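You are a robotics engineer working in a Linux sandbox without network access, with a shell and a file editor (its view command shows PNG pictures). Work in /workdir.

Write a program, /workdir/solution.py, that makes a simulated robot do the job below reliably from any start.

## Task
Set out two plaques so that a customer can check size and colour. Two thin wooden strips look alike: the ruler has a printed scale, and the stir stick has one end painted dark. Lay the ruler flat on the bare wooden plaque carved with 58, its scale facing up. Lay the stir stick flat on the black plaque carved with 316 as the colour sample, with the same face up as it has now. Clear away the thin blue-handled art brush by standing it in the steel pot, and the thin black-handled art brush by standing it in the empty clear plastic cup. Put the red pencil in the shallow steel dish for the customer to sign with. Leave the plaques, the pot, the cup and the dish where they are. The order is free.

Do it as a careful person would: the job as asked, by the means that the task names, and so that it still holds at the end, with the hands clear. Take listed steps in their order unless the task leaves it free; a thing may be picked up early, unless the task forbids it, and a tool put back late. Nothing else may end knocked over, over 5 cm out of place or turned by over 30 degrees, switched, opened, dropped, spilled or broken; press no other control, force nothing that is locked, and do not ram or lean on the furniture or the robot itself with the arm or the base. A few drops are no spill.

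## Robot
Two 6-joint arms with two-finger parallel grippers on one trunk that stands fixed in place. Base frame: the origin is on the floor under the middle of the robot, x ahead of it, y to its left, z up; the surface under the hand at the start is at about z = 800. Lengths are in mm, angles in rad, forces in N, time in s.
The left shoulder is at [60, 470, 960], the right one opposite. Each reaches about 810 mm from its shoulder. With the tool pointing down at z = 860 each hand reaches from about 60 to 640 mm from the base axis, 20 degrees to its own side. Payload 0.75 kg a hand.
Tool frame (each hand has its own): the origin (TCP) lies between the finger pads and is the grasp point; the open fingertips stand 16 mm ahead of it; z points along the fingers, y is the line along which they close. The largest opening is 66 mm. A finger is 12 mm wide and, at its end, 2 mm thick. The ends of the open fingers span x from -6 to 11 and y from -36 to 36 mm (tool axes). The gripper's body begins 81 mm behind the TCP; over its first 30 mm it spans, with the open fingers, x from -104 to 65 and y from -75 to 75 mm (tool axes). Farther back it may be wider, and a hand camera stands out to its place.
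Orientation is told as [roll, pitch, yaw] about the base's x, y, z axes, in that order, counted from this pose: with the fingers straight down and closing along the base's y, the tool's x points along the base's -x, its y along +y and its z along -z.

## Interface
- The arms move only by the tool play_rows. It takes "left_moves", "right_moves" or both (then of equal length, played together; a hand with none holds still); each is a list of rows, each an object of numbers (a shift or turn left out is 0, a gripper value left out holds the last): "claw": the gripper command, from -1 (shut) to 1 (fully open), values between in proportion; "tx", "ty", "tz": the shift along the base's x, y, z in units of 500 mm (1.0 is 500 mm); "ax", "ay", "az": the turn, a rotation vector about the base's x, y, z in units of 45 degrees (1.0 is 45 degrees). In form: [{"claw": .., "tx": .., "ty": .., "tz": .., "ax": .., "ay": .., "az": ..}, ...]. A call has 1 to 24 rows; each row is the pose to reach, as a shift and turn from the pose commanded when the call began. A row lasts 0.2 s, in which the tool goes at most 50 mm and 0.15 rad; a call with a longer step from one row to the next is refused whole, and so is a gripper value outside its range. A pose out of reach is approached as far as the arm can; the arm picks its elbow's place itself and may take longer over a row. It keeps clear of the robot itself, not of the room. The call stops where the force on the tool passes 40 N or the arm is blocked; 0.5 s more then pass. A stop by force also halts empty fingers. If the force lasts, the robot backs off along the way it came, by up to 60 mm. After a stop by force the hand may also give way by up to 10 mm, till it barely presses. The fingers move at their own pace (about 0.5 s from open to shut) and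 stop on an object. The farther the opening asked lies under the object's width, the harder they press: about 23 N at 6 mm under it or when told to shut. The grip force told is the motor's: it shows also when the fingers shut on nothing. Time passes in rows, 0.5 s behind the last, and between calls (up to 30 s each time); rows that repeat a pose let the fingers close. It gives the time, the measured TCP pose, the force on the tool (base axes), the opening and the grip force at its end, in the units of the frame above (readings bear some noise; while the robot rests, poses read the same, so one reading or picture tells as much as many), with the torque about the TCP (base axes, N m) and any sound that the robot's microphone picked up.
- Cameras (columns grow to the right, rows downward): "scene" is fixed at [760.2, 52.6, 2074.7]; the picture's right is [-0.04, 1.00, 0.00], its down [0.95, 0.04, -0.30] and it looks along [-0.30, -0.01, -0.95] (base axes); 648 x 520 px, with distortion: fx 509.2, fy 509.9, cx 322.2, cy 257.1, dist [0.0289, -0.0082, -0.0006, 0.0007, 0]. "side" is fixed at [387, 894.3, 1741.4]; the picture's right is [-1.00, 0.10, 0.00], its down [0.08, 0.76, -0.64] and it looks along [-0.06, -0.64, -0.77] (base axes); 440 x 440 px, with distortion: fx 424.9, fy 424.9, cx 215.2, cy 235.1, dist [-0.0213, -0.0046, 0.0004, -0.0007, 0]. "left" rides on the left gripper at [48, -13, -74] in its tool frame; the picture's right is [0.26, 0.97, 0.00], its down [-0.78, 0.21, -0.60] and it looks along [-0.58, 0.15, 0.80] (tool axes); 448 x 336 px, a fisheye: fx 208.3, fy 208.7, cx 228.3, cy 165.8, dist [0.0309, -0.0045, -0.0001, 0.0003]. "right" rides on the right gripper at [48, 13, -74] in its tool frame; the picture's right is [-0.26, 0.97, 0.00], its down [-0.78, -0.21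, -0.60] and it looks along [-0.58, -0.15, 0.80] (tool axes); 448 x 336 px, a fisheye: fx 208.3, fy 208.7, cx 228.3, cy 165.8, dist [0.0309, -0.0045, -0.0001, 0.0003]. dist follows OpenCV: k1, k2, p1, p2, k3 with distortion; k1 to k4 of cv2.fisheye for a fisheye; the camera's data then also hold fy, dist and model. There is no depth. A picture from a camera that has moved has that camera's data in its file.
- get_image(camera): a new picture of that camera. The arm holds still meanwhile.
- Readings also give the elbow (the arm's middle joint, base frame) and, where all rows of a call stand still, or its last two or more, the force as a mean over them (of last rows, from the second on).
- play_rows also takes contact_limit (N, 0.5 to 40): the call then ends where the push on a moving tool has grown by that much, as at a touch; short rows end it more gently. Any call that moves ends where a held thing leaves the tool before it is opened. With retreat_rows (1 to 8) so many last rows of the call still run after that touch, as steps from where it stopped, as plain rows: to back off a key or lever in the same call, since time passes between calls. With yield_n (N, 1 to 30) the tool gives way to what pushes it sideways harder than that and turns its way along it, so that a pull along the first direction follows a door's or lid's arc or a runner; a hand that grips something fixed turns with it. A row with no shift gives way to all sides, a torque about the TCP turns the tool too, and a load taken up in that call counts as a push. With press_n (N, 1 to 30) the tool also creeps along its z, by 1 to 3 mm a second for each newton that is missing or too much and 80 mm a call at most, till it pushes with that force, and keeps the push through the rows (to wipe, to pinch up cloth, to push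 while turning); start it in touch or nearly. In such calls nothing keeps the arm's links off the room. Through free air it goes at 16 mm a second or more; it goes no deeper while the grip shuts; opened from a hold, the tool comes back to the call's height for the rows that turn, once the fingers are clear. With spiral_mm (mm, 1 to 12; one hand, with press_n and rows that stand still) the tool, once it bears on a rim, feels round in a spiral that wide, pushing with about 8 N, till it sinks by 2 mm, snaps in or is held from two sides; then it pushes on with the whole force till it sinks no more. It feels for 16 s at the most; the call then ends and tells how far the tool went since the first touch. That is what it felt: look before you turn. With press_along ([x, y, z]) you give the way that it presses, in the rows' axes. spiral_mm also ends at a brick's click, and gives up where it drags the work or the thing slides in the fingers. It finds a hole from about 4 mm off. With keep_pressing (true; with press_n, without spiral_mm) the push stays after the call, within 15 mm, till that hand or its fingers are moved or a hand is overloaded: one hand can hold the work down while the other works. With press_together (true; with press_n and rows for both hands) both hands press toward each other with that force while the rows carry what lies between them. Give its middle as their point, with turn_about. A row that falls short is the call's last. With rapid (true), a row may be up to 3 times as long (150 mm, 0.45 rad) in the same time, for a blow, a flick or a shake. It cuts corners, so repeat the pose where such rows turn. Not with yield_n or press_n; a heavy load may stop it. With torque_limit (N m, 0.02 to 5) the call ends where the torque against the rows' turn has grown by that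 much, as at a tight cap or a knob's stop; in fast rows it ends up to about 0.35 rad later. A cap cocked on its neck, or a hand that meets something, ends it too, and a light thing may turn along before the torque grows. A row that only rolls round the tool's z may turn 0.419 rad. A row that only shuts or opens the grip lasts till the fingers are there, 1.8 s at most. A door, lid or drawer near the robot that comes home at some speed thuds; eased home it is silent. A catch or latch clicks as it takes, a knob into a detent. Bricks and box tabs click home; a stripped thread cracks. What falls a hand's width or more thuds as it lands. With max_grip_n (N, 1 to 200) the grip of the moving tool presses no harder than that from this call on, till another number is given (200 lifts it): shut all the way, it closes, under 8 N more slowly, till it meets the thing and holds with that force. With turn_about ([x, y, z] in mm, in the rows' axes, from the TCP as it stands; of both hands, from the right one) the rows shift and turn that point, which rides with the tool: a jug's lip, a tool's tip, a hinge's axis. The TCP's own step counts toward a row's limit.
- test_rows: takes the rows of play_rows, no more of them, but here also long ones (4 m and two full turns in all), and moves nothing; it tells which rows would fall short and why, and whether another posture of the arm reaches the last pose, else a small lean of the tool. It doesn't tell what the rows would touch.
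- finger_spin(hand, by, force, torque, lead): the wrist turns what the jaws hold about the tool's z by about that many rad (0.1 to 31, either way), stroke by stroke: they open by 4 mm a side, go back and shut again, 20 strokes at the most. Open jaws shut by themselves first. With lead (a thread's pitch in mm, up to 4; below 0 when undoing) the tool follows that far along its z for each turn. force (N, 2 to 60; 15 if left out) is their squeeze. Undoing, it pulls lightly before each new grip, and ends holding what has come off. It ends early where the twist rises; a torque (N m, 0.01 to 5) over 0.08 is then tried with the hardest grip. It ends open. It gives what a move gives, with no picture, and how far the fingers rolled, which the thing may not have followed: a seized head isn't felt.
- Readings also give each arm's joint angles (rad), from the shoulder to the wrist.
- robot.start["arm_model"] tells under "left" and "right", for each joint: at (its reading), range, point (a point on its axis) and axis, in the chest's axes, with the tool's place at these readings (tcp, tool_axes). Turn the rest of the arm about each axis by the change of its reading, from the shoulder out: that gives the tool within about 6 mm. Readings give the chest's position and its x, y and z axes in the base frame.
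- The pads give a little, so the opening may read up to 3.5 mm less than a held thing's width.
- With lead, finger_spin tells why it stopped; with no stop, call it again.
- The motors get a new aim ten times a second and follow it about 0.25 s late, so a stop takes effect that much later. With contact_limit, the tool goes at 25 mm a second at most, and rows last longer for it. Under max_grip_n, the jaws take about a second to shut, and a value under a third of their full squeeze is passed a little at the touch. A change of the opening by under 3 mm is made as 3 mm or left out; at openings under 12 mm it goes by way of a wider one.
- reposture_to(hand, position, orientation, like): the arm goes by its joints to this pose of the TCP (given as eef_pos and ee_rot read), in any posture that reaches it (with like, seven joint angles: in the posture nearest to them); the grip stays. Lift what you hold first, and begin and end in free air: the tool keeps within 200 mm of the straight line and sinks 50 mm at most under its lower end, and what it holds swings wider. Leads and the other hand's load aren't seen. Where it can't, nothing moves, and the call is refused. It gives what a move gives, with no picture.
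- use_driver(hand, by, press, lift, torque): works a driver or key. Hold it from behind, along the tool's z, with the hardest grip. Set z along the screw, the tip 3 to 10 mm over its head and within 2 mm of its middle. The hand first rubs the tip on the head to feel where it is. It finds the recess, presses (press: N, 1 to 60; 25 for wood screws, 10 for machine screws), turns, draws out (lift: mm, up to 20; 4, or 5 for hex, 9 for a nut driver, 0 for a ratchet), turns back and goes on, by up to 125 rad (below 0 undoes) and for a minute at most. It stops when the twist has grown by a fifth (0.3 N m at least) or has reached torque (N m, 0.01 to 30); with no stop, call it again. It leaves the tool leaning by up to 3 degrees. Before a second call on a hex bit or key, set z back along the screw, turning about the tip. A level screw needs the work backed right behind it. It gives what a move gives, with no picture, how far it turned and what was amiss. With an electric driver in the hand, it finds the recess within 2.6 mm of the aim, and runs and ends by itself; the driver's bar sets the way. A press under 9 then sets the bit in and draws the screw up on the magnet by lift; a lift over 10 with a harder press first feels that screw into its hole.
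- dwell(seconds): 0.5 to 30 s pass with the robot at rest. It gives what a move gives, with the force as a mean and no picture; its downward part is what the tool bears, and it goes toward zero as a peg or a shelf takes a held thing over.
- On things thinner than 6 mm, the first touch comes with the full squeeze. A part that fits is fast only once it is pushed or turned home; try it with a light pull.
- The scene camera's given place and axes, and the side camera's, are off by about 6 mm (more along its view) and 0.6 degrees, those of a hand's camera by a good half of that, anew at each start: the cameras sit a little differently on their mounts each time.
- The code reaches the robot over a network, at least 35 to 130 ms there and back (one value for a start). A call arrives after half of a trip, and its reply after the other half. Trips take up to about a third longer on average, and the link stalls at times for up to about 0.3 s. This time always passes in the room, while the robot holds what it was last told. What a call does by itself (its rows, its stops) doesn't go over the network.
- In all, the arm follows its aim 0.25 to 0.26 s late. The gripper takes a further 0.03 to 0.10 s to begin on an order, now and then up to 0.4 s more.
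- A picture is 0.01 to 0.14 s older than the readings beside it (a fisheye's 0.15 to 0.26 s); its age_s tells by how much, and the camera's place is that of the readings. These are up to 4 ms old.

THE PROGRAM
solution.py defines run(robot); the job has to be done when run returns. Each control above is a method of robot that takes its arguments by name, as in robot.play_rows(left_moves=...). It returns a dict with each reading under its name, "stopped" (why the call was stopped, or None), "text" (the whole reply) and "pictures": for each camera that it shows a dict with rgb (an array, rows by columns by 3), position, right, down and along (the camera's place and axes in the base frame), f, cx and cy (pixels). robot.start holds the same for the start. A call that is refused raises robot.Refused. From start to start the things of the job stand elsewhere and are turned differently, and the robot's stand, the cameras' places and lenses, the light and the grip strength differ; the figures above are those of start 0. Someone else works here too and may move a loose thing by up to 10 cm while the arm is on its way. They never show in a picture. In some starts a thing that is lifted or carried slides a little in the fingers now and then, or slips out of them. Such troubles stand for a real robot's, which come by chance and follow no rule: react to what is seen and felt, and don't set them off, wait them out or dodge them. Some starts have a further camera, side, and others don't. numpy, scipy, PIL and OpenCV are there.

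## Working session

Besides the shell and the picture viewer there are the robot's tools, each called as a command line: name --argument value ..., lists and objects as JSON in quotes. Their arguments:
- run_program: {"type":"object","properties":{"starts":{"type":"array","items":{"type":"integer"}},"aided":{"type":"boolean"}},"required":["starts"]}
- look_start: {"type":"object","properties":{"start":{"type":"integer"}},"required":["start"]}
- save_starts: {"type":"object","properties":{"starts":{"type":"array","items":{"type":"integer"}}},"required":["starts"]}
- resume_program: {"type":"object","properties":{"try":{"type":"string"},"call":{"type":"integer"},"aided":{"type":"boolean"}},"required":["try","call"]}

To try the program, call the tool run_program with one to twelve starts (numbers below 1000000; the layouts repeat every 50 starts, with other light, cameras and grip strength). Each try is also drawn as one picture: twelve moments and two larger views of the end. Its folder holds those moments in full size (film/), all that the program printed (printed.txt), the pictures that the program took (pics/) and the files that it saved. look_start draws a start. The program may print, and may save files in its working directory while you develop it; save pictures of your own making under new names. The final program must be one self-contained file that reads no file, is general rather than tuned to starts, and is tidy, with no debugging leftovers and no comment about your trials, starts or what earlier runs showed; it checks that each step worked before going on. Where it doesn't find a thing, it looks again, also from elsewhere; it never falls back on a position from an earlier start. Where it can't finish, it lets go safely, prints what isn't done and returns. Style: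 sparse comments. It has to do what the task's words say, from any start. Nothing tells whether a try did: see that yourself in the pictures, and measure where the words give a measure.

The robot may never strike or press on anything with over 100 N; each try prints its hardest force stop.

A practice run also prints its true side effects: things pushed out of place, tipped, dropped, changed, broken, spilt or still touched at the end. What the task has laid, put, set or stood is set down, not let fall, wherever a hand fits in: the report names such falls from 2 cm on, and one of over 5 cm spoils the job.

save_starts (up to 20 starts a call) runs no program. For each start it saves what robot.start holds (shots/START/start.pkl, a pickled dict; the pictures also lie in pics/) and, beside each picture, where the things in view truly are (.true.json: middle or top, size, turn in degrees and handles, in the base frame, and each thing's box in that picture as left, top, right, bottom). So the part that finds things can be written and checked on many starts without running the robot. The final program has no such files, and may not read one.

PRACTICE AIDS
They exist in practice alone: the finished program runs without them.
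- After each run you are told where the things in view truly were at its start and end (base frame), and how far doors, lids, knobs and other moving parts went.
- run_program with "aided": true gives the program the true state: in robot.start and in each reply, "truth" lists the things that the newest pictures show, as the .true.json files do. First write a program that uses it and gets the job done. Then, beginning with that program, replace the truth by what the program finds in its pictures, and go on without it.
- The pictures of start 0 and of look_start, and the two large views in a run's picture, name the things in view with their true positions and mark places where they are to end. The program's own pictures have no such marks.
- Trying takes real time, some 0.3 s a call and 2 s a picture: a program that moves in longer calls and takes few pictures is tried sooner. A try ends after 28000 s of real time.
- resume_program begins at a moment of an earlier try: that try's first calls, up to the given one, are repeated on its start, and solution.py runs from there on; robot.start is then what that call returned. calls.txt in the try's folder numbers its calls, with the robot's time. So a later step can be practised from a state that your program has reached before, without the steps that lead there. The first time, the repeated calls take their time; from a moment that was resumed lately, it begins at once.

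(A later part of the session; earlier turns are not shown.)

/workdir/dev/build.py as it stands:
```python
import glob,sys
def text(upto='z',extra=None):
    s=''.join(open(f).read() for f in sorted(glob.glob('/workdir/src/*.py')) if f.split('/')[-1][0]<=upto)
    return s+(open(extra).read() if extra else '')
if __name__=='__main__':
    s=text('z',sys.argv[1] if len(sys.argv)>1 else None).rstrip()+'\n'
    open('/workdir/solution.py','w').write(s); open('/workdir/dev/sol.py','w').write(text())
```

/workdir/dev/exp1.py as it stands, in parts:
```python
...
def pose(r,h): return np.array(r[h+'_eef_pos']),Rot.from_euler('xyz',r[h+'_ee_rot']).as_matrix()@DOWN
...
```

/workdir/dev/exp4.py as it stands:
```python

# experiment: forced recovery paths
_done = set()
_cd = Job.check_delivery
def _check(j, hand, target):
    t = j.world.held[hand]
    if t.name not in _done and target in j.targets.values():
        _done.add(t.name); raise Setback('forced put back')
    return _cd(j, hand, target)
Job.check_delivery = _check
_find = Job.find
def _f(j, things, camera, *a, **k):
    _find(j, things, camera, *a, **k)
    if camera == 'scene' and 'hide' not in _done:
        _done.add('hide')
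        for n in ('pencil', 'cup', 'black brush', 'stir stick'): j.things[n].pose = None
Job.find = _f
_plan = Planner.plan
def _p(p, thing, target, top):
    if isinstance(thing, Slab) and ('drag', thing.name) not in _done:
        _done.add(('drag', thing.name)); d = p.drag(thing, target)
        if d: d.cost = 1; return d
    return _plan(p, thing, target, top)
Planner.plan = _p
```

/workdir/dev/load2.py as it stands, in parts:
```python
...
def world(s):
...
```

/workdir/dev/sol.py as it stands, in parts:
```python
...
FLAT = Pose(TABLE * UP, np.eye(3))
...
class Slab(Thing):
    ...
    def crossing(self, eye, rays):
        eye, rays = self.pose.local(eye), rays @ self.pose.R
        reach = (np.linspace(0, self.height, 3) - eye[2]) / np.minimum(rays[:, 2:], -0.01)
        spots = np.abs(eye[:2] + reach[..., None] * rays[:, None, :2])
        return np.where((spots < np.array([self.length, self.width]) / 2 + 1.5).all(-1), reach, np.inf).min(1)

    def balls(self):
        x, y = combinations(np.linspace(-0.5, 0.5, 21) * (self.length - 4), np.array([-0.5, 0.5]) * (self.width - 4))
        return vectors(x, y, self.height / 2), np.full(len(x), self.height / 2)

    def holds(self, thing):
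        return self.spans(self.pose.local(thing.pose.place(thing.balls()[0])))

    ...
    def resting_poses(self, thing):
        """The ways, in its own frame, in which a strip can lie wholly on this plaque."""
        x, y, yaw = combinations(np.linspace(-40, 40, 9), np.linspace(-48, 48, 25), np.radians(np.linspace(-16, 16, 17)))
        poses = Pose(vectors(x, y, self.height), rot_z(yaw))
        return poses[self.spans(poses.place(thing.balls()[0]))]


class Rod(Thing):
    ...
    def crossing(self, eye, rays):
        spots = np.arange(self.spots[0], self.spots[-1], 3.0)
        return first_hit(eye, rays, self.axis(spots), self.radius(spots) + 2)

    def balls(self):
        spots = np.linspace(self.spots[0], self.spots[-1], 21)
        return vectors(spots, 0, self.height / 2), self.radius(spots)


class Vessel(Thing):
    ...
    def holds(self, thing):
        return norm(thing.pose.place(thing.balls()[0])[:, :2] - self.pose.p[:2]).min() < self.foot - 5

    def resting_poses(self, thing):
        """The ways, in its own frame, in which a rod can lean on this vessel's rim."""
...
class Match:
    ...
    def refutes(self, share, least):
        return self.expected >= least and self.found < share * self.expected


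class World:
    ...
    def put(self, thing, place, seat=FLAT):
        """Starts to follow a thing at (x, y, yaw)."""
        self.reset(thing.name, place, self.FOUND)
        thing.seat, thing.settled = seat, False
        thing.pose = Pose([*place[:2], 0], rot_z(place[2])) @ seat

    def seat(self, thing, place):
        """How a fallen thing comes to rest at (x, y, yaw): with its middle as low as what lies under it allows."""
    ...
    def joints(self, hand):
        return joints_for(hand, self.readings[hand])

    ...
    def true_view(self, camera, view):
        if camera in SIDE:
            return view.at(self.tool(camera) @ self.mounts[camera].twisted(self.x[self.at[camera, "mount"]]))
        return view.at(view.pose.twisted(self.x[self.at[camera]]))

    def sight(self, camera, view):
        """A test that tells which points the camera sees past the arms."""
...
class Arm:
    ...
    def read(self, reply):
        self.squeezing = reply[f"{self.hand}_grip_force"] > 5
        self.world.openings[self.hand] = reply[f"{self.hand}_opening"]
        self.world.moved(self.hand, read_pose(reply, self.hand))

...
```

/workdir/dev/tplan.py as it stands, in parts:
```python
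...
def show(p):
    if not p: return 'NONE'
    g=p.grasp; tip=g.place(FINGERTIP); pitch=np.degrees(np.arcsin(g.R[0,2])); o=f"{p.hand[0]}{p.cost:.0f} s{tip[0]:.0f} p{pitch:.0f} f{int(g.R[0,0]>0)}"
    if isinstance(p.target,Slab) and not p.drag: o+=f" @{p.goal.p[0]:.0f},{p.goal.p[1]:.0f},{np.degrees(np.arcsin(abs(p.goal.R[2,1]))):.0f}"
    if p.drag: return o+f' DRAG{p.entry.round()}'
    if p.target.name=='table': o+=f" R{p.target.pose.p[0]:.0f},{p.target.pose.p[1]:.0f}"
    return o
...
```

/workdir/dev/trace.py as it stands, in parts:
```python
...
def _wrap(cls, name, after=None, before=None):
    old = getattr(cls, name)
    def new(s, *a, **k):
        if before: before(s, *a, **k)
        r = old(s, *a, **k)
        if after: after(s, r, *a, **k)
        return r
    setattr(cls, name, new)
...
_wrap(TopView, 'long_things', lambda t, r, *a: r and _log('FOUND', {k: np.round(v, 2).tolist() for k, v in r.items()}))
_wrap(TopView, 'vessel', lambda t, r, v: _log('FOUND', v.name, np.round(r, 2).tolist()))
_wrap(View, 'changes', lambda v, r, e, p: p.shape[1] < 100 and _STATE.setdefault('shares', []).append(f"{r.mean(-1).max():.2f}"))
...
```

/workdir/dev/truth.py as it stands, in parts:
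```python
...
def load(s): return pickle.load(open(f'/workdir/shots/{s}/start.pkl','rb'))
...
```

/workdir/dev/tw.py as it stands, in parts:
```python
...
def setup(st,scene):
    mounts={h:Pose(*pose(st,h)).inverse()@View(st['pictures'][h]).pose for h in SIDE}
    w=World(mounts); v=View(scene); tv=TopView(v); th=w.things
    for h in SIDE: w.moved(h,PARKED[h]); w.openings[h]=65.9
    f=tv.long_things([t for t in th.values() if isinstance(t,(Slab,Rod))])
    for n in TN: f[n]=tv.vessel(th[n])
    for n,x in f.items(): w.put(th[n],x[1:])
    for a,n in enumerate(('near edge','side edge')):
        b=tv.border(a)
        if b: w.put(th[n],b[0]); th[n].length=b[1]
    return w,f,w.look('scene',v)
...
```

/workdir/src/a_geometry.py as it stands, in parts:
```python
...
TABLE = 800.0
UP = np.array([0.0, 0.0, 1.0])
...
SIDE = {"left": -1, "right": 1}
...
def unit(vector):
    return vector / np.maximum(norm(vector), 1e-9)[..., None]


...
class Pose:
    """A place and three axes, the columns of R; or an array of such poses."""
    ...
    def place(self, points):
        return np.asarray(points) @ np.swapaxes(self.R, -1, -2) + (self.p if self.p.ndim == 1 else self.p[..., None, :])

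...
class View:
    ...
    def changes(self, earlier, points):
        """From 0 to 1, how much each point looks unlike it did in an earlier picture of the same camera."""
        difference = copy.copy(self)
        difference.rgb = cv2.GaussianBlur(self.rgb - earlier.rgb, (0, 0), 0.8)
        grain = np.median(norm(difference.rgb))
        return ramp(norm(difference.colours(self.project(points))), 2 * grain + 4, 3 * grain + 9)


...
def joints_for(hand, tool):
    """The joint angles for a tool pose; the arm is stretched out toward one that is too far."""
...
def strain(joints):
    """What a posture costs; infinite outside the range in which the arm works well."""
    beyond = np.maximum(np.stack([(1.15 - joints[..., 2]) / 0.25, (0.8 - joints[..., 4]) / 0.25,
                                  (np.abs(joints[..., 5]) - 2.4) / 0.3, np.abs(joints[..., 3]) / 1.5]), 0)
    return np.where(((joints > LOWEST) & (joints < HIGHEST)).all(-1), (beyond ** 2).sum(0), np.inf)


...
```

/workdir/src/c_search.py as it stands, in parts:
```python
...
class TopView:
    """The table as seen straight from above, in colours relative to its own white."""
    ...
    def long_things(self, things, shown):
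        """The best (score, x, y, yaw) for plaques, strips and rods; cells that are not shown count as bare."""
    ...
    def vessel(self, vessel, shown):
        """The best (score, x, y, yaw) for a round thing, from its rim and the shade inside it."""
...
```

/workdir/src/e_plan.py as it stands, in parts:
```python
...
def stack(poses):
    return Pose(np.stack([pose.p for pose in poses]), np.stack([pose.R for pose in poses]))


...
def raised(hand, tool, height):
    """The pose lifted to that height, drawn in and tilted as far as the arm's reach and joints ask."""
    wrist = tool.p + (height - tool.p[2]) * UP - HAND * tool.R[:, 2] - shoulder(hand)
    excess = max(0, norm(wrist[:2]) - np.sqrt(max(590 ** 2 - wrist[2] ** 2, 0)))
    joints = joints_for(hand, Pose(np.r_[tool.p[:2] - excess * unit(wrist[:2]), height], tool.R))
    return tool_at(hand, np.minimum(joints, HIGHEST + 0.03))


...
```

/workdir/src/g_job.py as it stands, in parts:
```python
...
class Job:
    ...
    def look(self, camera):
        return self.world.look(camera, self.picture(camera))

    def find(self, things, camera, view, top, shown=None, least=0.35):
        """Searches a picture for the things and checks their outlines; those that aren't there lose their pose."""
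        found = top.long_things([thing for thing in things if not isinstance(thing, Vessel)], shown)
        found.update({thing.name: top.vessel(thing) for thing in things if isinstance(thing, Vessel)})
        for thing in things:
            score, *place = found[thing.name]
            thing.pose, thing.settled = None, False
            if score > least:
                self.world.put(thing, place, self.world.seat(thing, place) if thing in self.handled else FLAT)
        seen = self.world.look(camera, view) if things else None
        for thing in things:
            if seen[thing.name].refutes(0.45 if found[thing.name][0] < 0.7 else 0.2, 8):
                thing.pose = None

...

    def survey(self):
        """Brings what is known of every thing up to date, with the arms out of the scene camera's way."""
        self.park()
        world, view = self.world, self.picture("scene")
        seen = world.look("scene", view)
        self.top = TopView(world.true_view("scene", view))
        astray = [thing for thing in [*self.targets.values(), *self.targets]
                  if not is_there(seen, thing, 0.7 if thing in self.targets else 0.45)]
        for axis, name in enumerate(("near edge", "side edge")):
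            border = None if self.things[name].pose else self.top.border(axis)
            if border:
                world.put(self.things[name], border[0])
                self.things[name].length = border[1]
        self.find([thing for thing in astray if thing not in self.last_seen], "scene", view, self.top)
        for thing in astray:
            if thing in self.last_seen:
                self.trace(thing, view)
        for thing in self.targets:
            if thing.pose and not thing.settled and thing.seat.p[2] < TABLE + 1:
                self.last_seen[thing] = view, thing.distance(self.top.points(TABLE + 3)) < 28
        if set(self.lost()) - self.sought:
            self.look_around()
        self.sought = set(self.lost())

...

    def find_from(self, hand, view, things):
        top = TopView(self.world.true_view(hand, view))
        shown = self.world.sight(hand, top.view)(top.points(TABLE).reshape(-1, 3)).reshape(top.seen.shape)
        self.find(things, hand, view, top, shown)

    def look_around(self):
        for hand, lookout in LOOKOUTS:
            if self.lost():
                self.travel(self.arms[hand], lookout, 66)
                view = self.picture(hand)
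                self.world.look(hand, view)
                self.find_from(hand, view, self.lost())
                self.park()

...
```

```bash
cd /workdir/dev; export OMP_NUM_THREADS=1; cp -r ../src /tmp/src_bak1; python - <<'EOF'
p='/workdir/src/a_geometry.py'; s=open(p).read()
old='''    beyond = np.maximum(np.stack([(1.15 - joints[..., 2]) / 0.25, (0.8 - joints[..., 4]) / 0.25,
                                  (np.abs(joints[..., 5]) - 2.4) / 0.3, np.abs(joints[..., 3]) / 1.5]), 0)
'''
new='''    elbow, twist, wrist, roll = np.moveaxis(joints, -1, 0)[2:]
    beyond = np.maximum([(1.15 - elbow) / 0.25, (0.85 - elbow) / 0.05, np.abs(twist) / 1.5,
                         (0.8 - wrist) / 0.25, (np.abs(roll) - 2.4) / 0.3], 0)
'''
assert old in s; open(p,'w').write(s.replace(old,new))
p='/workdir/src/e_plan.py'; s=open(p).read()
s=s.replace("max(590 ** 2 - wrist[2] ** 2, 0)","max(580 ** 2 - wrist[2] ** 2, 0)"); open(p,'w').write(s)
p='/workdir/src/g_job.py'; s=open(p).read()
old=s[s.index('    def find(self'):s.index('    def survey(self')]
new='''    def find(self, things, camera, view, top, shown, least=0.35):
        """Searches a picture for the things and checks their outlines; those that aren't there lose their pose."""
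        found = top.long_things([thing for thing in things if not isinstance(thing, Vessel)], shown)
        found.update({thing.name: top.vessel(thing, shown) for thing in things if isinstance(thing, Vessel)})
        for thing in things:
            score, *place = found[thing.name]
            thing.pose, thing.settled = None, False
            if score > least:
                self.world.put(thing, place, self.world.seat(thing, place) if thing in self.handled else FLAT)
        seen = self.world.look(camera, view) if things else None
        for thing in things:
            needed = 0.75 if camera in SIDE else 0.45 if found[thing.name][0] < 0.7 else 0.2
            if seen[thing.name].refutes(needed, 8):
                thing.pose = None

    def trace(self, thing, view):
        """Tells from what has changed since a thing was last seen whether it is in its place now, or where else."""
        target, now, laid, share = self.targets[thing], self.top.view, thing.settled, 0
        earlier, footprint = self.last_seen[thing]
        if target.pose:
            poses = target.pose @ target.resting_poses(thing)
            inner, outer = (now.changes(earlier, poses.place(thing.balls()[0][4:] * [1, width, 1])).mean(-1)
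                            for width in (0.6, 1.4))
            share, resting = inner.max(), poses[(inner + outer).argmax()]
        if share < 0.6 or not laid or thing not in self.in_place:
            shown = np.maximum(now.changes(earlier, self.top.points(TABLE + 3)), footprint)
            self.find([thing], "scene", view, self.top, shown, 0.8 if laid and share >= 0.6 else 0.35)
        if share < 0.6 or thing.pose and not thing.settled and not target.holds(thing):
            self.in_place.discard(thing)
            return
        self.in_place.add(thing)
        if laid or isinstance(thing, Rod) or self.planner.setbacks[thing] > 3:
            thing.pose, thing.settled = resting, True
        else:
            # A strip that fell onto its plaque is taken up again and laid down properly.
            self.world.put(thing, [*resting.p[:2], resting.yaw], Pose(resting.p * UP, np.eye(3)))

'''
s=s.replace(old,new)
s=s.replace('''if thing not in self.last_seen], "scene", view, self.top)''','''if thing not in self.last_seen], "scene", view, self.top, self.top.seen)''')
old=s[s.index('    def find_from(self'):s.index('    def look_around(self')]
new='''    def find_from(self, hand, view, things):
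        """Searches the table below a hand's camera, leaving out what other things cover."""
        top = TopView(self.world.true_view(hand, view))
        points, eye = top.points(TABLE).reshape(-1, 3), top.view.pose.p
        rays = unit(points - eye)
        shown = self.world.sight(hand, top.view)(points) & (rays[:, 2] < -0.55)
        for known in self.world.known():
            if known not in things:
                shown[shown] = np.isinf(known.crossing(eye, rays[shown]))
        self.find(things, hand, view, top, ndimage.binary_erosion(shown.reshape(top.seen.shape), iterations=2), 0.5)

'''
s=s.replace(old,new); open(p,'w').write(s)
p='/workdir/dev/trace.py'; s=open(p).read()
s=s.replace("_wrap(TopView, 'vessel', lambda t, r, v: ","_wrap(TopView, 'vessel', lambda t, r, v, *a: "); open(p,'w').write(s)
EOF
python build.py; sed -i 's/tv.long_things(\[t for t in th.values() if isinstance(t,(Slab,Rod))\])/tv.long_things([t for t in th.values() if isinstance(t,(Slab,Rod))],tv.seen)/; s/tv.vessel(th\[n\])/tv.vessel(th[n],tv.seen)/' tw.py
python - <<'EOF'
p='/workdir/dev/tplan.py'; s=open(p).read()
s=s.replace('''    if isinstance(p.target,Slab) and not p.drag:''','''    if not p.drag:
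        q=min(joints_for(p.hand,p.thing.pose@g)[2],joints_for(p.hand,p.target.pose@p.goal@g)[2])
        if q<0.85: o+=f' Q{q:.2f}'
    if isinstance(p.target,Slab) and not p.drag:''',1); open(p,'w').write(s)
EOF
(python tplan.py $(seq 0 19) > /tmp/p0.txt & python tplan.py $(seq 20 39) > /tmp/p1.txt; wait); cat /tmp/p0.txt /tmp/p1.txt | sed 's/ f[01]//g' | cut -c1-220
```

```text
0 r3 s15 p0 @0,-10,14 | l4 s-15 p0 @-20,-10,14 | l0 s-12 p0 | l2 s15 p-10 | r1 s15 p0 0.5s
1 r1 s0 p0 @0,10,7 | l2 s-15 p0 @0,-10,7 | l0 s12 p0 | l7 s25 p10 | r1 s15 p0 0.7s
2 r0 s0 p0 @0,0,7 | l6 s-15 p0 @-20,-10,21 | l1 s-25 p10 | l12 s-12 p0 R350,40 > r2 s15 p-10 | r1 s15 p0 1.3s
3 r17 s60 p0 @0,0,0 | l2 s-15 p0 @0,-10,7 | l1 s-12 p0 | l8 s15 p0 | r1 s15 p0 0.6s
4 r0 s0 p0 @0,0,0 | l3 s-15 p0 @0,-10,14 | l1 s12 p-10 | l12 s-12 p0 R290,10 > r1 s15 p-10 | r1 s15 p0 1.2s
5 r0 s0 p0 @0,0,7 | l7 s-30 p7 @-20,-10,14 | l0 s-12 p0 | l17 s15 p10 | r1 s15 p0 0.6s
6 r1 s0 p0 @0,0,7 | l15 s-45 p7 @-20,-10,21 | l3 s25 p-20 | r7 s25 p-30 | r1 s15 p0 0.4s
7 r0 s0 p0 @0,0,0 | l6 s-15 p7 @-20,-10,14 | l0 s12 p0 | l15 s25 p10 | r1 s15 p0 0.9s
8 r0 s0 p0 @0,0,0 | l6 s-15 p7 @-20,-10,14 | l0 s25 p0 | l12 s-12 p0 R290,10 > r1 s15 p-10 | r1 s15 p-10 1.9s
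9 r8 s15 p0 @0,-20,21 | l5 s15 p0 @-20,-10,14 | l0 s-12 p0 | l3 s15 p0 | r1 s15 p0 0.5s
10 r0 s0 p0 @0,0,0 | l2 s-15 p0 @0,-10,7 | l0 s-12 p0 | l3 s15 p0 | r1 s15 p0 0.5s
11 r2 s0 p0 @0,0,14 | l9 s-15 p7 @-20,-10,21 | l0 s12 p0 | l7 s15 p0 | r1 s15 p0 0.5s
12 r0 s0 p0 @0,0,0 | l3 s-15 p0 @-20,0,14 | l0 s-12 p0 | l7 s25 p10 | r1 s15 p-10 0.5s
13 r1 s0 p0 @0,0,7 | l6 s-15 p7 @-20,-10,14 | l1 s12 p-10 | l13 s-12 p0 R320,10 > r1 s15 p-10 | r1 s15 p0 0.8s
14 r0 s0 p0 @0,0,0 | l5 s-15 p0 @-20,-10,7 | l0 s-12 p0 | l2 s15 p-10 | r2 s15 p0 0.5s
15 r1 s-15 p0 @0,0,0 | l5 s-15 p7 @-20,-10,14 | l0 s-12 p0 | l12 s-12 p0 R290,10 > r1 s15 p-10 | r1 s15 p0 1.7s
16 r0 s0 p0 @0,0,0 | l1 s15 p0 @0,0,7 | l0 s-12 p0 | l14 s25 p10 | r2 s15 p0 0.9s
17 r2 s0 p0 @0,-10,14 | l2 s-15 p0 @0,-10,7 | l0 s-12 p0 | l3 s15 p0 | r1 s15 p0 0.6s
18 r16 s-90 p0 @0,-10,7 | l4 s15 p0 @-20,0,14 | l0 s12 p0 | l12 s-12 p0 R320,10 > r1 s15 p-10 | r1 s15 p0 0.8s
19 r1 s0 p0 @0,0,7 | l7 s-15 p0 @-20,-10,21 | l4 s25 p-20 | l12 s-12 p0 R350,40 > r2 s15 p-10 | r1 s15 p-10 1.5s
20 r0 s0 p0 @0,0,0 | l5 s-15 p0 @-20,0,14 | r11 s-12 p0 R320,-20 > l0 s12 p0 | l12 s-12 p0 R320,10 > r1 s15 p-10 | r1 s15 p-10 1.2s
21 r0 s0 p0 @0,0,7 | l3 s15 p0 @0,-10,14 | l0 s12 p0 | l4 s15 p0 | r1 s15 p0 0.6s
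22 r0 s0 p0 @0,0,0 | l4 s0 p0 @-20,-10,14 | l11 s25 p20 Q0.74 | l7 s15 p0 | r1 s15 p0 0.8s
23 r0 s0 p0 @0,0,0 | l3 s-15 p0 @-20,0,14 | l0 s12 p0 | l9 s25 p10 | r1 s15 p-10 0.6s
24 r2 s0 p0 @0,10,14 | l10 s-30 p7 @-20,-10,21 | l3 s25 p-20 | l12 s-12 p0 R350,40 > r1 s15 p-10 | r1 s15 p0 0.6s
25 r1 s0 p0 @0,0,7 | l6 s-15 p0 @-20,-10,21 | l14 s50 p-30 Q0.75 | l12 s-12 p0 R350,40 > r2 s15 p-10 | r1 s15 p0 1.1s
26 r3 s0 p0 @0,10,14 | l6 s-15 p0 @-20,-10,21 | l3 s-25 p20 | l12 s-12 p0 R350,40 > r2 s15 p-10 | r1 s15 p0 1.7s
27 r2 s-30 p0 @0,0,0 | l2 s-15 p0 @0,-10,7 | l1 s-12 p10 | l3 s15 p0 | r1 s15 p0 0.5s
28 r7 s15 p0 @0,-20,21 | l4 s-15 p0 @-20,-10,14 | l0 s-12 p0 | l5 s15 p0 | r1 s15 p0 0.6s
29 r1 s0 p0 @0,0,7 | l4 s-15 p0 @20,10,14 | l0 s12 p0 | l2 s15 p-10 | r1 s15 p0 0.4s
30 r1 s0 p0 @0,0,7 | l10 s-30 p7 @-20,-10,21 | l2 s-25 p20 | l12 s-12 p0 R350,40 > r1 s15 p-10 | r1 s15 p0 1.4s
31 r0 s0 p0 @0,0,0 | l6 s15 p-7 @-20,-10,14 | l1 s25 p0 | l12 s-12 p0 R320,10 > r1 s15 p-10 | r1 s15 p0 0.7s
32 r0 s0 p0 @0,0,0 | l6 s-15 p0 @-20,-10,21 | l3 s-25 p10 Q0.84 | l12 s-12 p0 R290,10 > r1 s15 p-10 | r1 s15 p0 1.5s
33 r0 s0 p0 @0,0,0 | l3 s-15 p0 @-20,0,14 | l1 s-12 p0 | r4 s15 p-30 | r1 s15 p0 0.8s
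34 r1 s0 p0 @0,10,7 | l3 s-15 p0 @-20,0,14 | l1 s-12 p10 | l13 s-12 p0 R290,10 > r1 s15 p-10 | r1 s15 p0 0.8s
35 r1 s-15 p0 @0,0,0 | l3 s-15 p0 @0,-10,14 | l1 s12 p-10 | l12 s25 p10 | r1 s15 p0 0.7s
36 r1 s0 p0 @0,0,7 | l7 s15 p0 @-20,-10,21 | l1 s25 p0 | l12 s-12 p0 R350,40 > r2 s15 p-10 | r1 s15 p0 1.4s
37 r1 s0 p0 @0,10,7 | l4 s-15 p0 @-20,-10,14 | l0 s-12 p0 | l9 s25 p10 | r1 s15 p0 0.8s
38 r4 s0 p0 @0,0,0 | l6 s-15 p7 @-20,-10,14 | l0 s-12 p0 | l12 s-12 p0 R290,10 > r1 s15 p-10 | r1 s15 p0 1.2s
39 r0 s0 p0 @0,0,0 | l10 s-30 p7 @-20,-10,21 | l0 s-12 p0 | l16 s25 p10 | r1 s15 p0 0.9s
```

```bash
cd /workdir/dev; cat >> exp4.py <<'EOF'
_comb = combinations
def combinations(*c):
    r = _comb(*c)
    if len(c) == 2 and tuple(c[0]) == (-45, 0, 45): r = r[:, np.abs(r).sum(0) > 30]
    return r
EOF
cat trace.py exp4.py > /tmp/e.py; python build.py /tmp/e.py
```

```text
(no output)
```

run_program --starts '[68,69,72,75]' --aided true

```text
start 68: the program ran to its end; ended at 538 s after 303 calls; force stops 0; side effects: none; picture: runs/019_start68/film.png
truly, at the start (base frame, mm): ruler middle [424.0, -439.0, 801.0], turned -90.0 degrees; bare plaque middle [624.0, -440.0, 809.0], turned -91.0 degrees; stir stick middle [446.0, 54.0, 802.0], turned 84.0 degrees; black plaque middle [560.0, 111.0, 809.0], turned -90.0 degrees; art brush middle [305.0, 203.0, 805.0], turned 51.0 degrees; brush pot middle [446.0, -183.0, 852.0], turned -15.0 degrees; art brush middle [400.0, -477.0, 805.0], turned -90.0 degrees; mixing cup middle [326.0, -225.0, 843.0], turned 13.0 degrees; pencil middle [284.0, -16.0, 804.0], turned 81.0 degrees; steel parts dish middle [408.0, 485.0, 820.0], turned 29.0 degrees
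truly, at the end (base frame, mm): ruler middle [623.0, -441.0, 821.0], turned -91.0 degrees; bare plaque middle [624.0, -440.0, 809.0], turned -91.0 degrees; stir stick middle [551.0, 130.0, 821.0], turned 90.0 degrees; black plaque middle [560.0, 111.0, 809.0], turned -90.0 degrees; art brush middle [457.0, -208.0, 899.0], turned -63.0 degrees; brush pot middle [446.0, -183.0, 852.0], turned -15.0 degrees; art brush middle [326.0, -266.0, 890.0], turned -88.0 degrees; mixing cup middle [326.0, -224.0, 843.0], turned 14.0 degrees; pencil middle [375.0, 499.0, 833.0], turned 151.0 degrees; steel parts dish middle [408.0, 485.0, 820.0], turned 29.0 degrees
Trying again: forced put back.
Trying again: forced put back.
Trying again: forced put back.
Trying again: forced put back.
Trying again: forced put back.

start 69: the program ran to its end; ended at 555 s after 317 calls; force stops 0; side effects: none; picture: runs/019_start69/film.png
truly, at the start (base frame, mm): ruler middle [462.0, -414.0, 801.0], turned -100.0 degrees; bare plaque middle [610.0, -350.0, 809.0], turned -90.0 degrees; stir stick middle [484.0, 102.0, 802.0], turned -94.0 degrees; black plaque middle [610.0, 110.0, 809.0], turned -90.0 degrees; art brush middle [353.0, 304.0, 805.0], turned -98.0 degrees; brush pot middle [500.0, -110.0, 852.0], turned -90.0 degrees; art brush middle [324.0, -446.0, 805.0], turned 80.0 degrees; mixing cup middle [347.0, -161.0, 843.0], turned 92.0 degrees; pencil middle [388.0, -26.0, 804.0], turned 52.0 degrees; steel parts dish middle [501.0, 477.0, 820.0], turned 63.0 degrees
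truly, at the end (base frame, mm): ruler middle [605.0, -345.0, 821.0], turned -91.0 degrees; bare plaque middle [605.0, -350.0, 809.0], turned -90.0 degrees; stir stick middle [602.0, 135.0, 821.0], turned -90.0 degrees; black plaque middle [610.0, 110.0, 809.0], turned -90.0 degrees; art brush middle [526.0, -116.0, 899.0], turned -13.0 degrees; brush pot middle [500.0, -110.0, 852.0], turned -90.0 degrees; art brush middle [307.0, -152.0, 890.0], turned 166.0 degrees; mixing cup middle [348.0, -161.0, 843.0], turned 92.0 degrees; pencil middle [491.0, 511.0, 833.0], turned 105.0 degrees; steel parts dish middle [501.0, 477.0, 820.0], turned 63.0 degrees
truly, parts that move: middle table drawer slides from 0 (shut) to 320 (open) mm: 0 at the start, 0 to 0 on the way, 0 at the end; right table drawer slides from 0 (shut) to 320 (open) mm: 0 at the start, 0 to 0 on the way, 0 at the end
Trying again: forced put back.
Trying again: the ruler is not where it was.
Trying again: the ruler slipped out of the fingers.
Trying again: forced put back.
Trying again: forced put back.
Trying again: forced put back.
Trying again: forced put back.

start 72: the program ran to its end; ended at 492 s after 273 calls; force stops 0; side effects: none; picture: runs/019_start72/film.png
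truly, at the start (base frame, mm): ruler middle [413.0, -424.0, 801.0], turned 89.0 degrees; bare plaque middle [538.0, -381.0, 809.0], turned 97.0 degrees; stir stick middle [450.0, 123.0, 802.0], turned 89.0 degrees; black plaque middle [560.0, 111.0, 809.0], turned -90.0 degrees; art brush middle [262.0, 146.0, 805.0], turned 83.0 degrees; brush pot middle [424.0, -97.0, 852.0], turned 1.0 degrees; art brush middle [299.0, -504.0, 805.0], turned 132.0 degrees; mixing cup middle [309.0, -242.0, 843.0], turned 115.0 degrees; pencil middle [293.0, -79.0, 804.0], turned -139.0 degrees; steel parts dish middle [408.0, 463.0, 820.0], turned -177.0 degrees
truly, at the end (base frame, mm): ruler middle [537.0, -382.0, 821.0], turned 97.0 degrees; bare plaque middle [538.0, -381.0, 809.0], turned 97.0 degrees; stir stick middle [561.0, 115.0, 821.0], turned 90.0 degrees; black plaque middle [560.0, 111.0, 809.0], turned -90.0 degrees; art brush middle [448.0, -108.0, 899.0], turned -28.0 degrees; brush pot middle [424.0, -97.0, 852.0], turned 0.0 degrees; art brush middle [268.0, -242.0, 891.0], turned 179.0 degrees; mixing cup middle [309.0, -242.0, 843.0], turned 115.0 degrees; pencil middle [398.0, 501.0, 833.0], turned -75.0 degrees; steel parts dish middle [408.0, 463.0, 820.0], turned -177.0 degrees
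Trying again: forced put back.
Trying again: forced put back.
Trying again: forced put back.
Trying again: forced put back.
Trying again: forced put back.

start 75: the program ran to its end; ended at 628 s after 358 calls; force stops 0; side effects: none; picture: runs/019_start75/film.png
truly, at the start (base frame, mm): ruler middle [493.0, -442.0, 801.0], turned 84.0 degrees; bare plaque middle [610.0, -350.0, 809.0], turned -90.0 degrees; stir stick middle [470.0, 140.0, 802.0], turned -90.0 degrees; black plaque middle [610.0, 110.0, 809.0], turned -90.0 degrees; art brush middle [392.0, 130.0, 805.0], turned -71.0 degrees; brush pot middle [500.0, -110.0, 852.0], turned -90.0 degrees; art brush middle [316.0, -421.0, 805.0], turned 87.0 degrees; mixing cup middle [363.0, -206.0, 843.0], turned 144.0 degrees; pencil middle [351.0, -104.0, 804.0], turned 177.0 degrees; steel parts dish middle [535.0, 416.0, 820.0], turned -73.0 degrees; right table drawer middle [510.0, -255.0, 701.0], slid to 0.0 (shut 0.0, open 320.0)
truly, at the end (base frame, mm): ruler middle [611.0, -353.0, 821.0], turned 90.0 degrees; bare plaque middle [613.0, -350.0, 809.0], turned -90.0 degrees; stir stick middle [602.0, 118.0, 821.0], turned -90.0 degrees; black plaque middle [610.0, 110.0, 809.0], turned -90.0 degrees; art brush middle [526.0, -105.0, 899.0], turned 15.0 degrees; brush pot middle [500.0, -110.0, 852.0], turned -90.0 degrees; art brush middle [324.0, -199.0, 890.0], turned 167.0 degrees; mixing cup middle [365.0, -207.0, 843.0], turned 144.0 degrees; pencil middle [513.0, 443.0, 832.0], turned -46.0 degrees; steel parts dish middle [535.0, 416.0, 820.0], turned -73.0 degrees
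truly, parts that move: right table drawer slides from 0 (shut) to 320 (open) mm: 0 at the start, 0 to 0 on the way, 0 at the end; middle table drawer slides from 0 (shut) to 320 (open) mm: 0 at the start, 0 to 0 on the way, 0 at the end
Trying again: the ruler is not where it was.
Trying again: the ruler slipped out of the fingers.
Trying again: forced put back.
Trying again: forced put back.
Trying again: forced put back.
Trying again: the pencil is not where it was.
Trying again: the pencil is not where it was.
Trying again: forced put back.
Trying again: forced put back.
```

```bash
cd /workdir/runs; for s in 68 69 72 75; do echo == $s; grep -E "DRAG|SETBACK|SURVEY|PICK" 019_start$s/log.txt | cut -c1-170 | head -14; done
```

```text
== 68
[12] SURVEY ruler [-4. -6.] stir st [-3. -7.] bare pl [-4. -8.] black p [-2. -9.] blue br [-1. -5.] black b [-5. -9.] pencil [-3. -6.] pot [-3. -7.] cup [-2. -4.] dish [-
[12] DRAG ruler>bare plaque right cost 1 spot -0 pitch 0 flip 0 goal [ 459.7 -445.3  800. ] [40.   0.1  0. ]
[27] SURVEY ruler [-4. -6.] stir st [-3. -6.] bare pl [-4. -8.] black p [-2. -9.] blue br [-1. -4.] black b [-4. -7.] pencil [-3. -5.] pot [-3. -7.] cup [-3. -5.] dish [-
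[27] PICK ruler>bare plaque right cost 0 spot 0 pitch 0 flip 1 goal [ 0.   0.  24.4]
[43] SETBACK forced put back
[54] SURVEY ruler [-4. -6.] stir st [-3. -6.] bare pl [-4. -8.] black p [-2. -9.] blue br [-1. -4.] black b [-4. -8.] pencil [-3. -5.] pot [-3. -7.] cup [-3. -5.] dish [-
[54] PICK ruler>bare plaque right cost 0 spot 0 pitch 0 flip 1 goal [ 0.   0.  24.4]
[77] SURVEY ruler* [ -8. -27.] stir st [-3. -6.] bare pl [-4. -8.] black p [-2. -9.] blue br [-1. -4.] black b [-4. -7.] pencil [-3. -5.] pot [-3. -7.] cup [-3. -6.] dish
[77] DRAG stir stick>black plaque left cost 1 spot -0 pitch 0 flip 0 goal [403.6  52.  800. ] [-39.8   4.3   0. ]
[91] SURVEY ruler* [ -8. -27.] stir st [-2. -6.] bare pl [-4. -8.] black p [-2. -9.] blue br [-1. -4.] black b [-4. -6.] pencil [-3. -5.] pot [-3. -7.] cup [-3. -6.] dish
[91] PICK stir stick>black plaque left cost 3 spot 15 pitch 0 flip 0 goal [20.  10.  26.5]
[103] SETBACK forced put back
[113] SURVEY ruler* [ -8. -27.] stir st [-3. -7.] bare pl [-4. -8.] black p [-2. -9.] blue br [-1. -4.] black b [-4. -6.] pencil [-3. -6.] pot [-3. -7.] cup [-3. -6.] dis
[113] PICK stir stick>black plaque left cost 3 spot 15 pitch 0 flip 0 goal [20.  10.  26.5]
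== 69
[12] SURVEY ruler [ 3. 11.] stir st [ 8. 97.] bare pl [ 2. 14.] black p [ 3. 13.] blue br [2. 8.] black b [ 4. 10.] pencil [3. 8.] pot [2. 9.] cup [3. 8.] dish [3. 8.] sh
[12] DRAG ruler>bare plaque right cost 1 spot 0 pitch 0 flip 0 goal [ 425.8 -396.6  800. ] [-39.4   6.7   0. ]
[26] SURVEY ruler [ 4. 10.] stir st [3. 9.] bare pl [ 3. 14.] black p [ 3. 13.] blue br [3. 7.] black b [ 3. 10.] pencil [3. 9.] pot [2. 9.] cup [3. 9.] dish [2. 8.] shar
[26] PICK ruler>bare plaque right cost 1 spot 0 pitch 0 flip 1 goal [ 0.   0.  24.4]
[39] SETBACK forced put back
[50] SURVEY ruler [3. 9.] stir st [3. 9.] bare pl [ 3. 14.] black p [ 3. 13.] blue br [2. 7.] black b [ 3. 10.] pencil [3. 9.] pot [2. 9.] cup [3. 8.] dish [2. 9.] shares
[50] PICK ruler>bare plaque right cost 1 spot 0 pitch 0 flip 1 goal [ 0.   0.  24.4]
[56] SETBACK the ruler is not where it was
[61] SURVEY ruler [ 3. 10.] stir st [2. 9.] bare pl [ 3. 14.] black p [ 3. 13.] blue br [2. 7.] black b [ 3. 10.] pencil [3. 9.] pot [2. 9.] cup [3. 8.] dish [2. 9.] shar
[61] PICK ruler>bare plaque right cost 2 spot 0 pitch 0 flip 1 goal [ 0.   0.  24.4]
[74] SETBACK the ruler slipped out of the fingers
[78] SURVEY ruler [2. 9.] stir st [3. 8.] bare pl [ 3. 14.] black p [ 3. 13.] blue br [3. 7.] black b [3. 9.] pencil [3. 8.] pot [3. 9.] cup [3. 8.] dish [3. 8.] shares 0
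[78] DRAG stir stick>black plaque left cost 1 spot 0 pitch 0 flip 1 goal [489.7 155.1 800. ] [ 3.1 44.9  0. ]
[91] SURVEY ruler [2. 9.] stir st [2. 8.] bare pl [ 3. 14.] black p [ 3. 13.] blue br [2. 7.] black b [3. 9.] pencil [3. 8.] pot [3. 9.] cup [3. 8.] dish [3. 8.] shares 0
== 72
[12] SURVEY ruler [-10.   1.] stir st [-13.   1.] bare pl [-11.  -2.] black p [-13.   4.] blue br [-13.   1.] black b [-22.  12.] pencil [-17.  -5.] pot [-10.   2.] cup [
[12] DRAG ruler>bare plaque right cost 1 spot -0 pitch 0 flip 0 goal [ 401.8 -467.9  800. ] [ -0.9 -45.    0. ]
[26] SURVEY ruler [-9.  1.] stir st [-13.   2.] bare pl [-8. -1.] black p [-13.   4.] blue br [-14.   1.] black b [-9. -0.] pencil [-19.  -6.] pot [-11.   2.] cup [-10.  
[26] PICK ruler>bare plaque right cost 0 spot 0 pitch 0 flip 0 goal [ 0.   0.  21.5]
[37] SETBACK forced put back
[47] SURVEY ruler [-9.  1.] stir st [-13.   2.] bare pl [-8. -1.] black p [-13.   4.] blue br [-14.   1.] black b [-10.   0.] pencil [-18.  -6.] pot [-11.   2.] cup [-10.
[47] PICK ruler>bare plaque right cost 0 spot 0 pitch 0 flip 0 goal [ 0.   0.  21.5]
[67] SURVEY ruler* [ -9. -20.] stir st [-13.   2.] bare pl [-8. -1.] black p [-13.   4.] blue br [-14.   1.] black b [-10.   0.] pencil [-18.  -6.] pot [-11.   2.] cup [-
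[67] DRAG stir stick>black plaque left cost 1 spot 0 pitch 0 flip 0 goal [396.9 125.7 800. ] [-40.    0.7   0. ]
[82] SURVEY ruler* [-12. -21.] stir st [-13.   1.] bare pl [-8. -1.] black p [-12.   4.] blue br [-13.   1.] black b [-9. -0.] pencil [-18.  -6.] pot [-11.   2.] cup [-10
[82] PICK stir stick>black plaque left cost 2 spot 15 pitch 0 flip 0 goal [ 0.   0.  26.5]
[94] SETBACK forced put back
[105] SURVEY ruler* [-14. -11.] stir st [-13.   1.] bare pl [-8. -1.] black p [-12.   4.] blue br [-14.   0.] black b [-9. -1.] pencil [-18.  -6.] pot [-11.   2.] cup [-1
[105] PICK stir stick>black plaque left cost 2 spot 15 pitch 0 flip 0 goal [ 0.   0.  26.5]
== 75
[15] SURVEY ruler [  2. -11.] stir stick LOST bare pl [  3. -14.] black p [  6. -13.] blue br [  6. -10.] black b [ 2. -9.] pencil [ 26. -10.] pot [  5. -10.] cup [  4. -
[15] DRAG ruler>bare plaque right cost 1 spot -0 pitch 0 flip 0 goal [ 455.3 -448.7  800. ] [-39.8   4.4   0. ]
[22] SETBACK the ruler is not where it was
[25] SURVEY ruler [  2. -10.] stir st [  6. -10.] bare pl [  3. -14.] black p [  6. -13.] blue br [  6. -10.] black b [ 2. -9.] pencil [ 27. -10.] pot [  5. -10.] cup [  
[25] PICK ruler>bare plaque right cost 1 spot 0 pitch 0 flip 1 goal [ 0.   0.  24.4]
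[38] SETBACK the ruler slipped out of the fingers
[42] SURVEY ruler [  6. -34.] stir st [  6. -10.] bare pl [  3. -14.] black p [  6. -13.] blue br [  6. -10.] black b [ 2. -8.] pencil [ 27. -10.] pot [  4. -10.] cup [  
[42] PICK ruler>bare plaque right cost 2 spot 15 pitch 0 flip 0 goal [ 0.   0.  24.4]
[55] SETBACK forced put back
[65] SURVEY ruler [  3. -38.] stir st [  6. -10.] bare pl [  3. -14.] black p [  6. -13.] blue br [  6. -10.] black b [ 2. -8.] pencil [ 27. -10.] pot [  4. -10.] cup [  
[65] DRAG stir stick>black plaque left cost 1 spot -0 pitch 0 flip 1 goal [475.9 175.4 800. ] [ 0.3 45.   0. ]
[82] SURVEY ruler [  3. -37.] stir st [  6. -10.] bare pl [  3. -14.] black p [  5. -13.] blue br [  6. -10.] black b [ 2. -8.] pencil [27. -9.] pot [ 4. -9.] cup [ 3. -9
[82] PICK stir stick>black plaque left cost 8 spot -15 pitch 7 flip 1 goal [20.  10.  28.8]
[95] SETBACK forced put back
```

```bash
cd /workdir/dev; cat > /tmp/dr.py <<'EOF'
import pickle,re,sys,numpy as np
for s in (68,69,72,75):
    d=f'/workdir/runs/019_start{s}'; st,calls,_=pickle.load(open(d+'/calls.pkl','rb')); L=open(d+'/log.txt').read().split('\n')
    for i,l in enumerate(L):
        m=re.match(r'\[(\d+)\] DRAG (ruler|stir stick)',l)
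        if m:
            a=int(m[1]); b=next(int(re.match(r'\[(\d+)',x)[1]) for x in L[i+1:] if 'SURVEY' in x)
            def tr(c):
                while True:
                    T=[t for t in calls[c-1][2].get('truth',[]) if t['name']==m[2]]
                    if T and calls[c-1][0]=='get_image': return T[0]['centre'],T[0]['yaw']
                    c-=1
            print(s,m[2],l[l.rindex('['):],tr(a),tr(b))
EOF
python /tmp/dr.py
```

```text
68 ruler [40.   0.1  0. ] ([424.0, -439.0, 801.0], -90.0) ([466.0, -437.0, 801.0], -90.0)
68 stir stick [-39.8   4.3   0. ] ([446.0, 54.0, 802.0], 84.0) ([409.0, 54.0, 802.0], 84.0)
69 ruler [-39.4   6.7   0. ] ([462.0, -414.0, 801.0], -100.0) ([422.0, -406.0, 801.0], -99.0)
69 stir stick [ 3.1 44.9  0. ] ([484.0, 102.0, 802.0], -94.0) ([490.0, 142.0, 802.0], -94.0)
72 ruler [ -0.9 -45.    0. ] ([413.0, -424.0, 801.0], 89.0) ([414.0, -468.0, 801.0], 89.0)
72 stir stick [-40.    0.7   0. ] ([450.0, 123.0, 802.0], 89.0) ([413.0, 122.0, 802.0], 88.0)
75 ruler [-39.8   4.4   0. ] ([493.0, -442.0, 801.0], 84.0) ([454.0, -385.0, 801.0], 86.0)
75 stir stick [ 0.3 45.   0. ] ([470.0, 140.0, 802.0], -90.0) ([474.0, 181.0, 802.0], -90.0)
```

```bash
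cd /workdir/dev; python build.py trace.py
```

```text
(no output)
```

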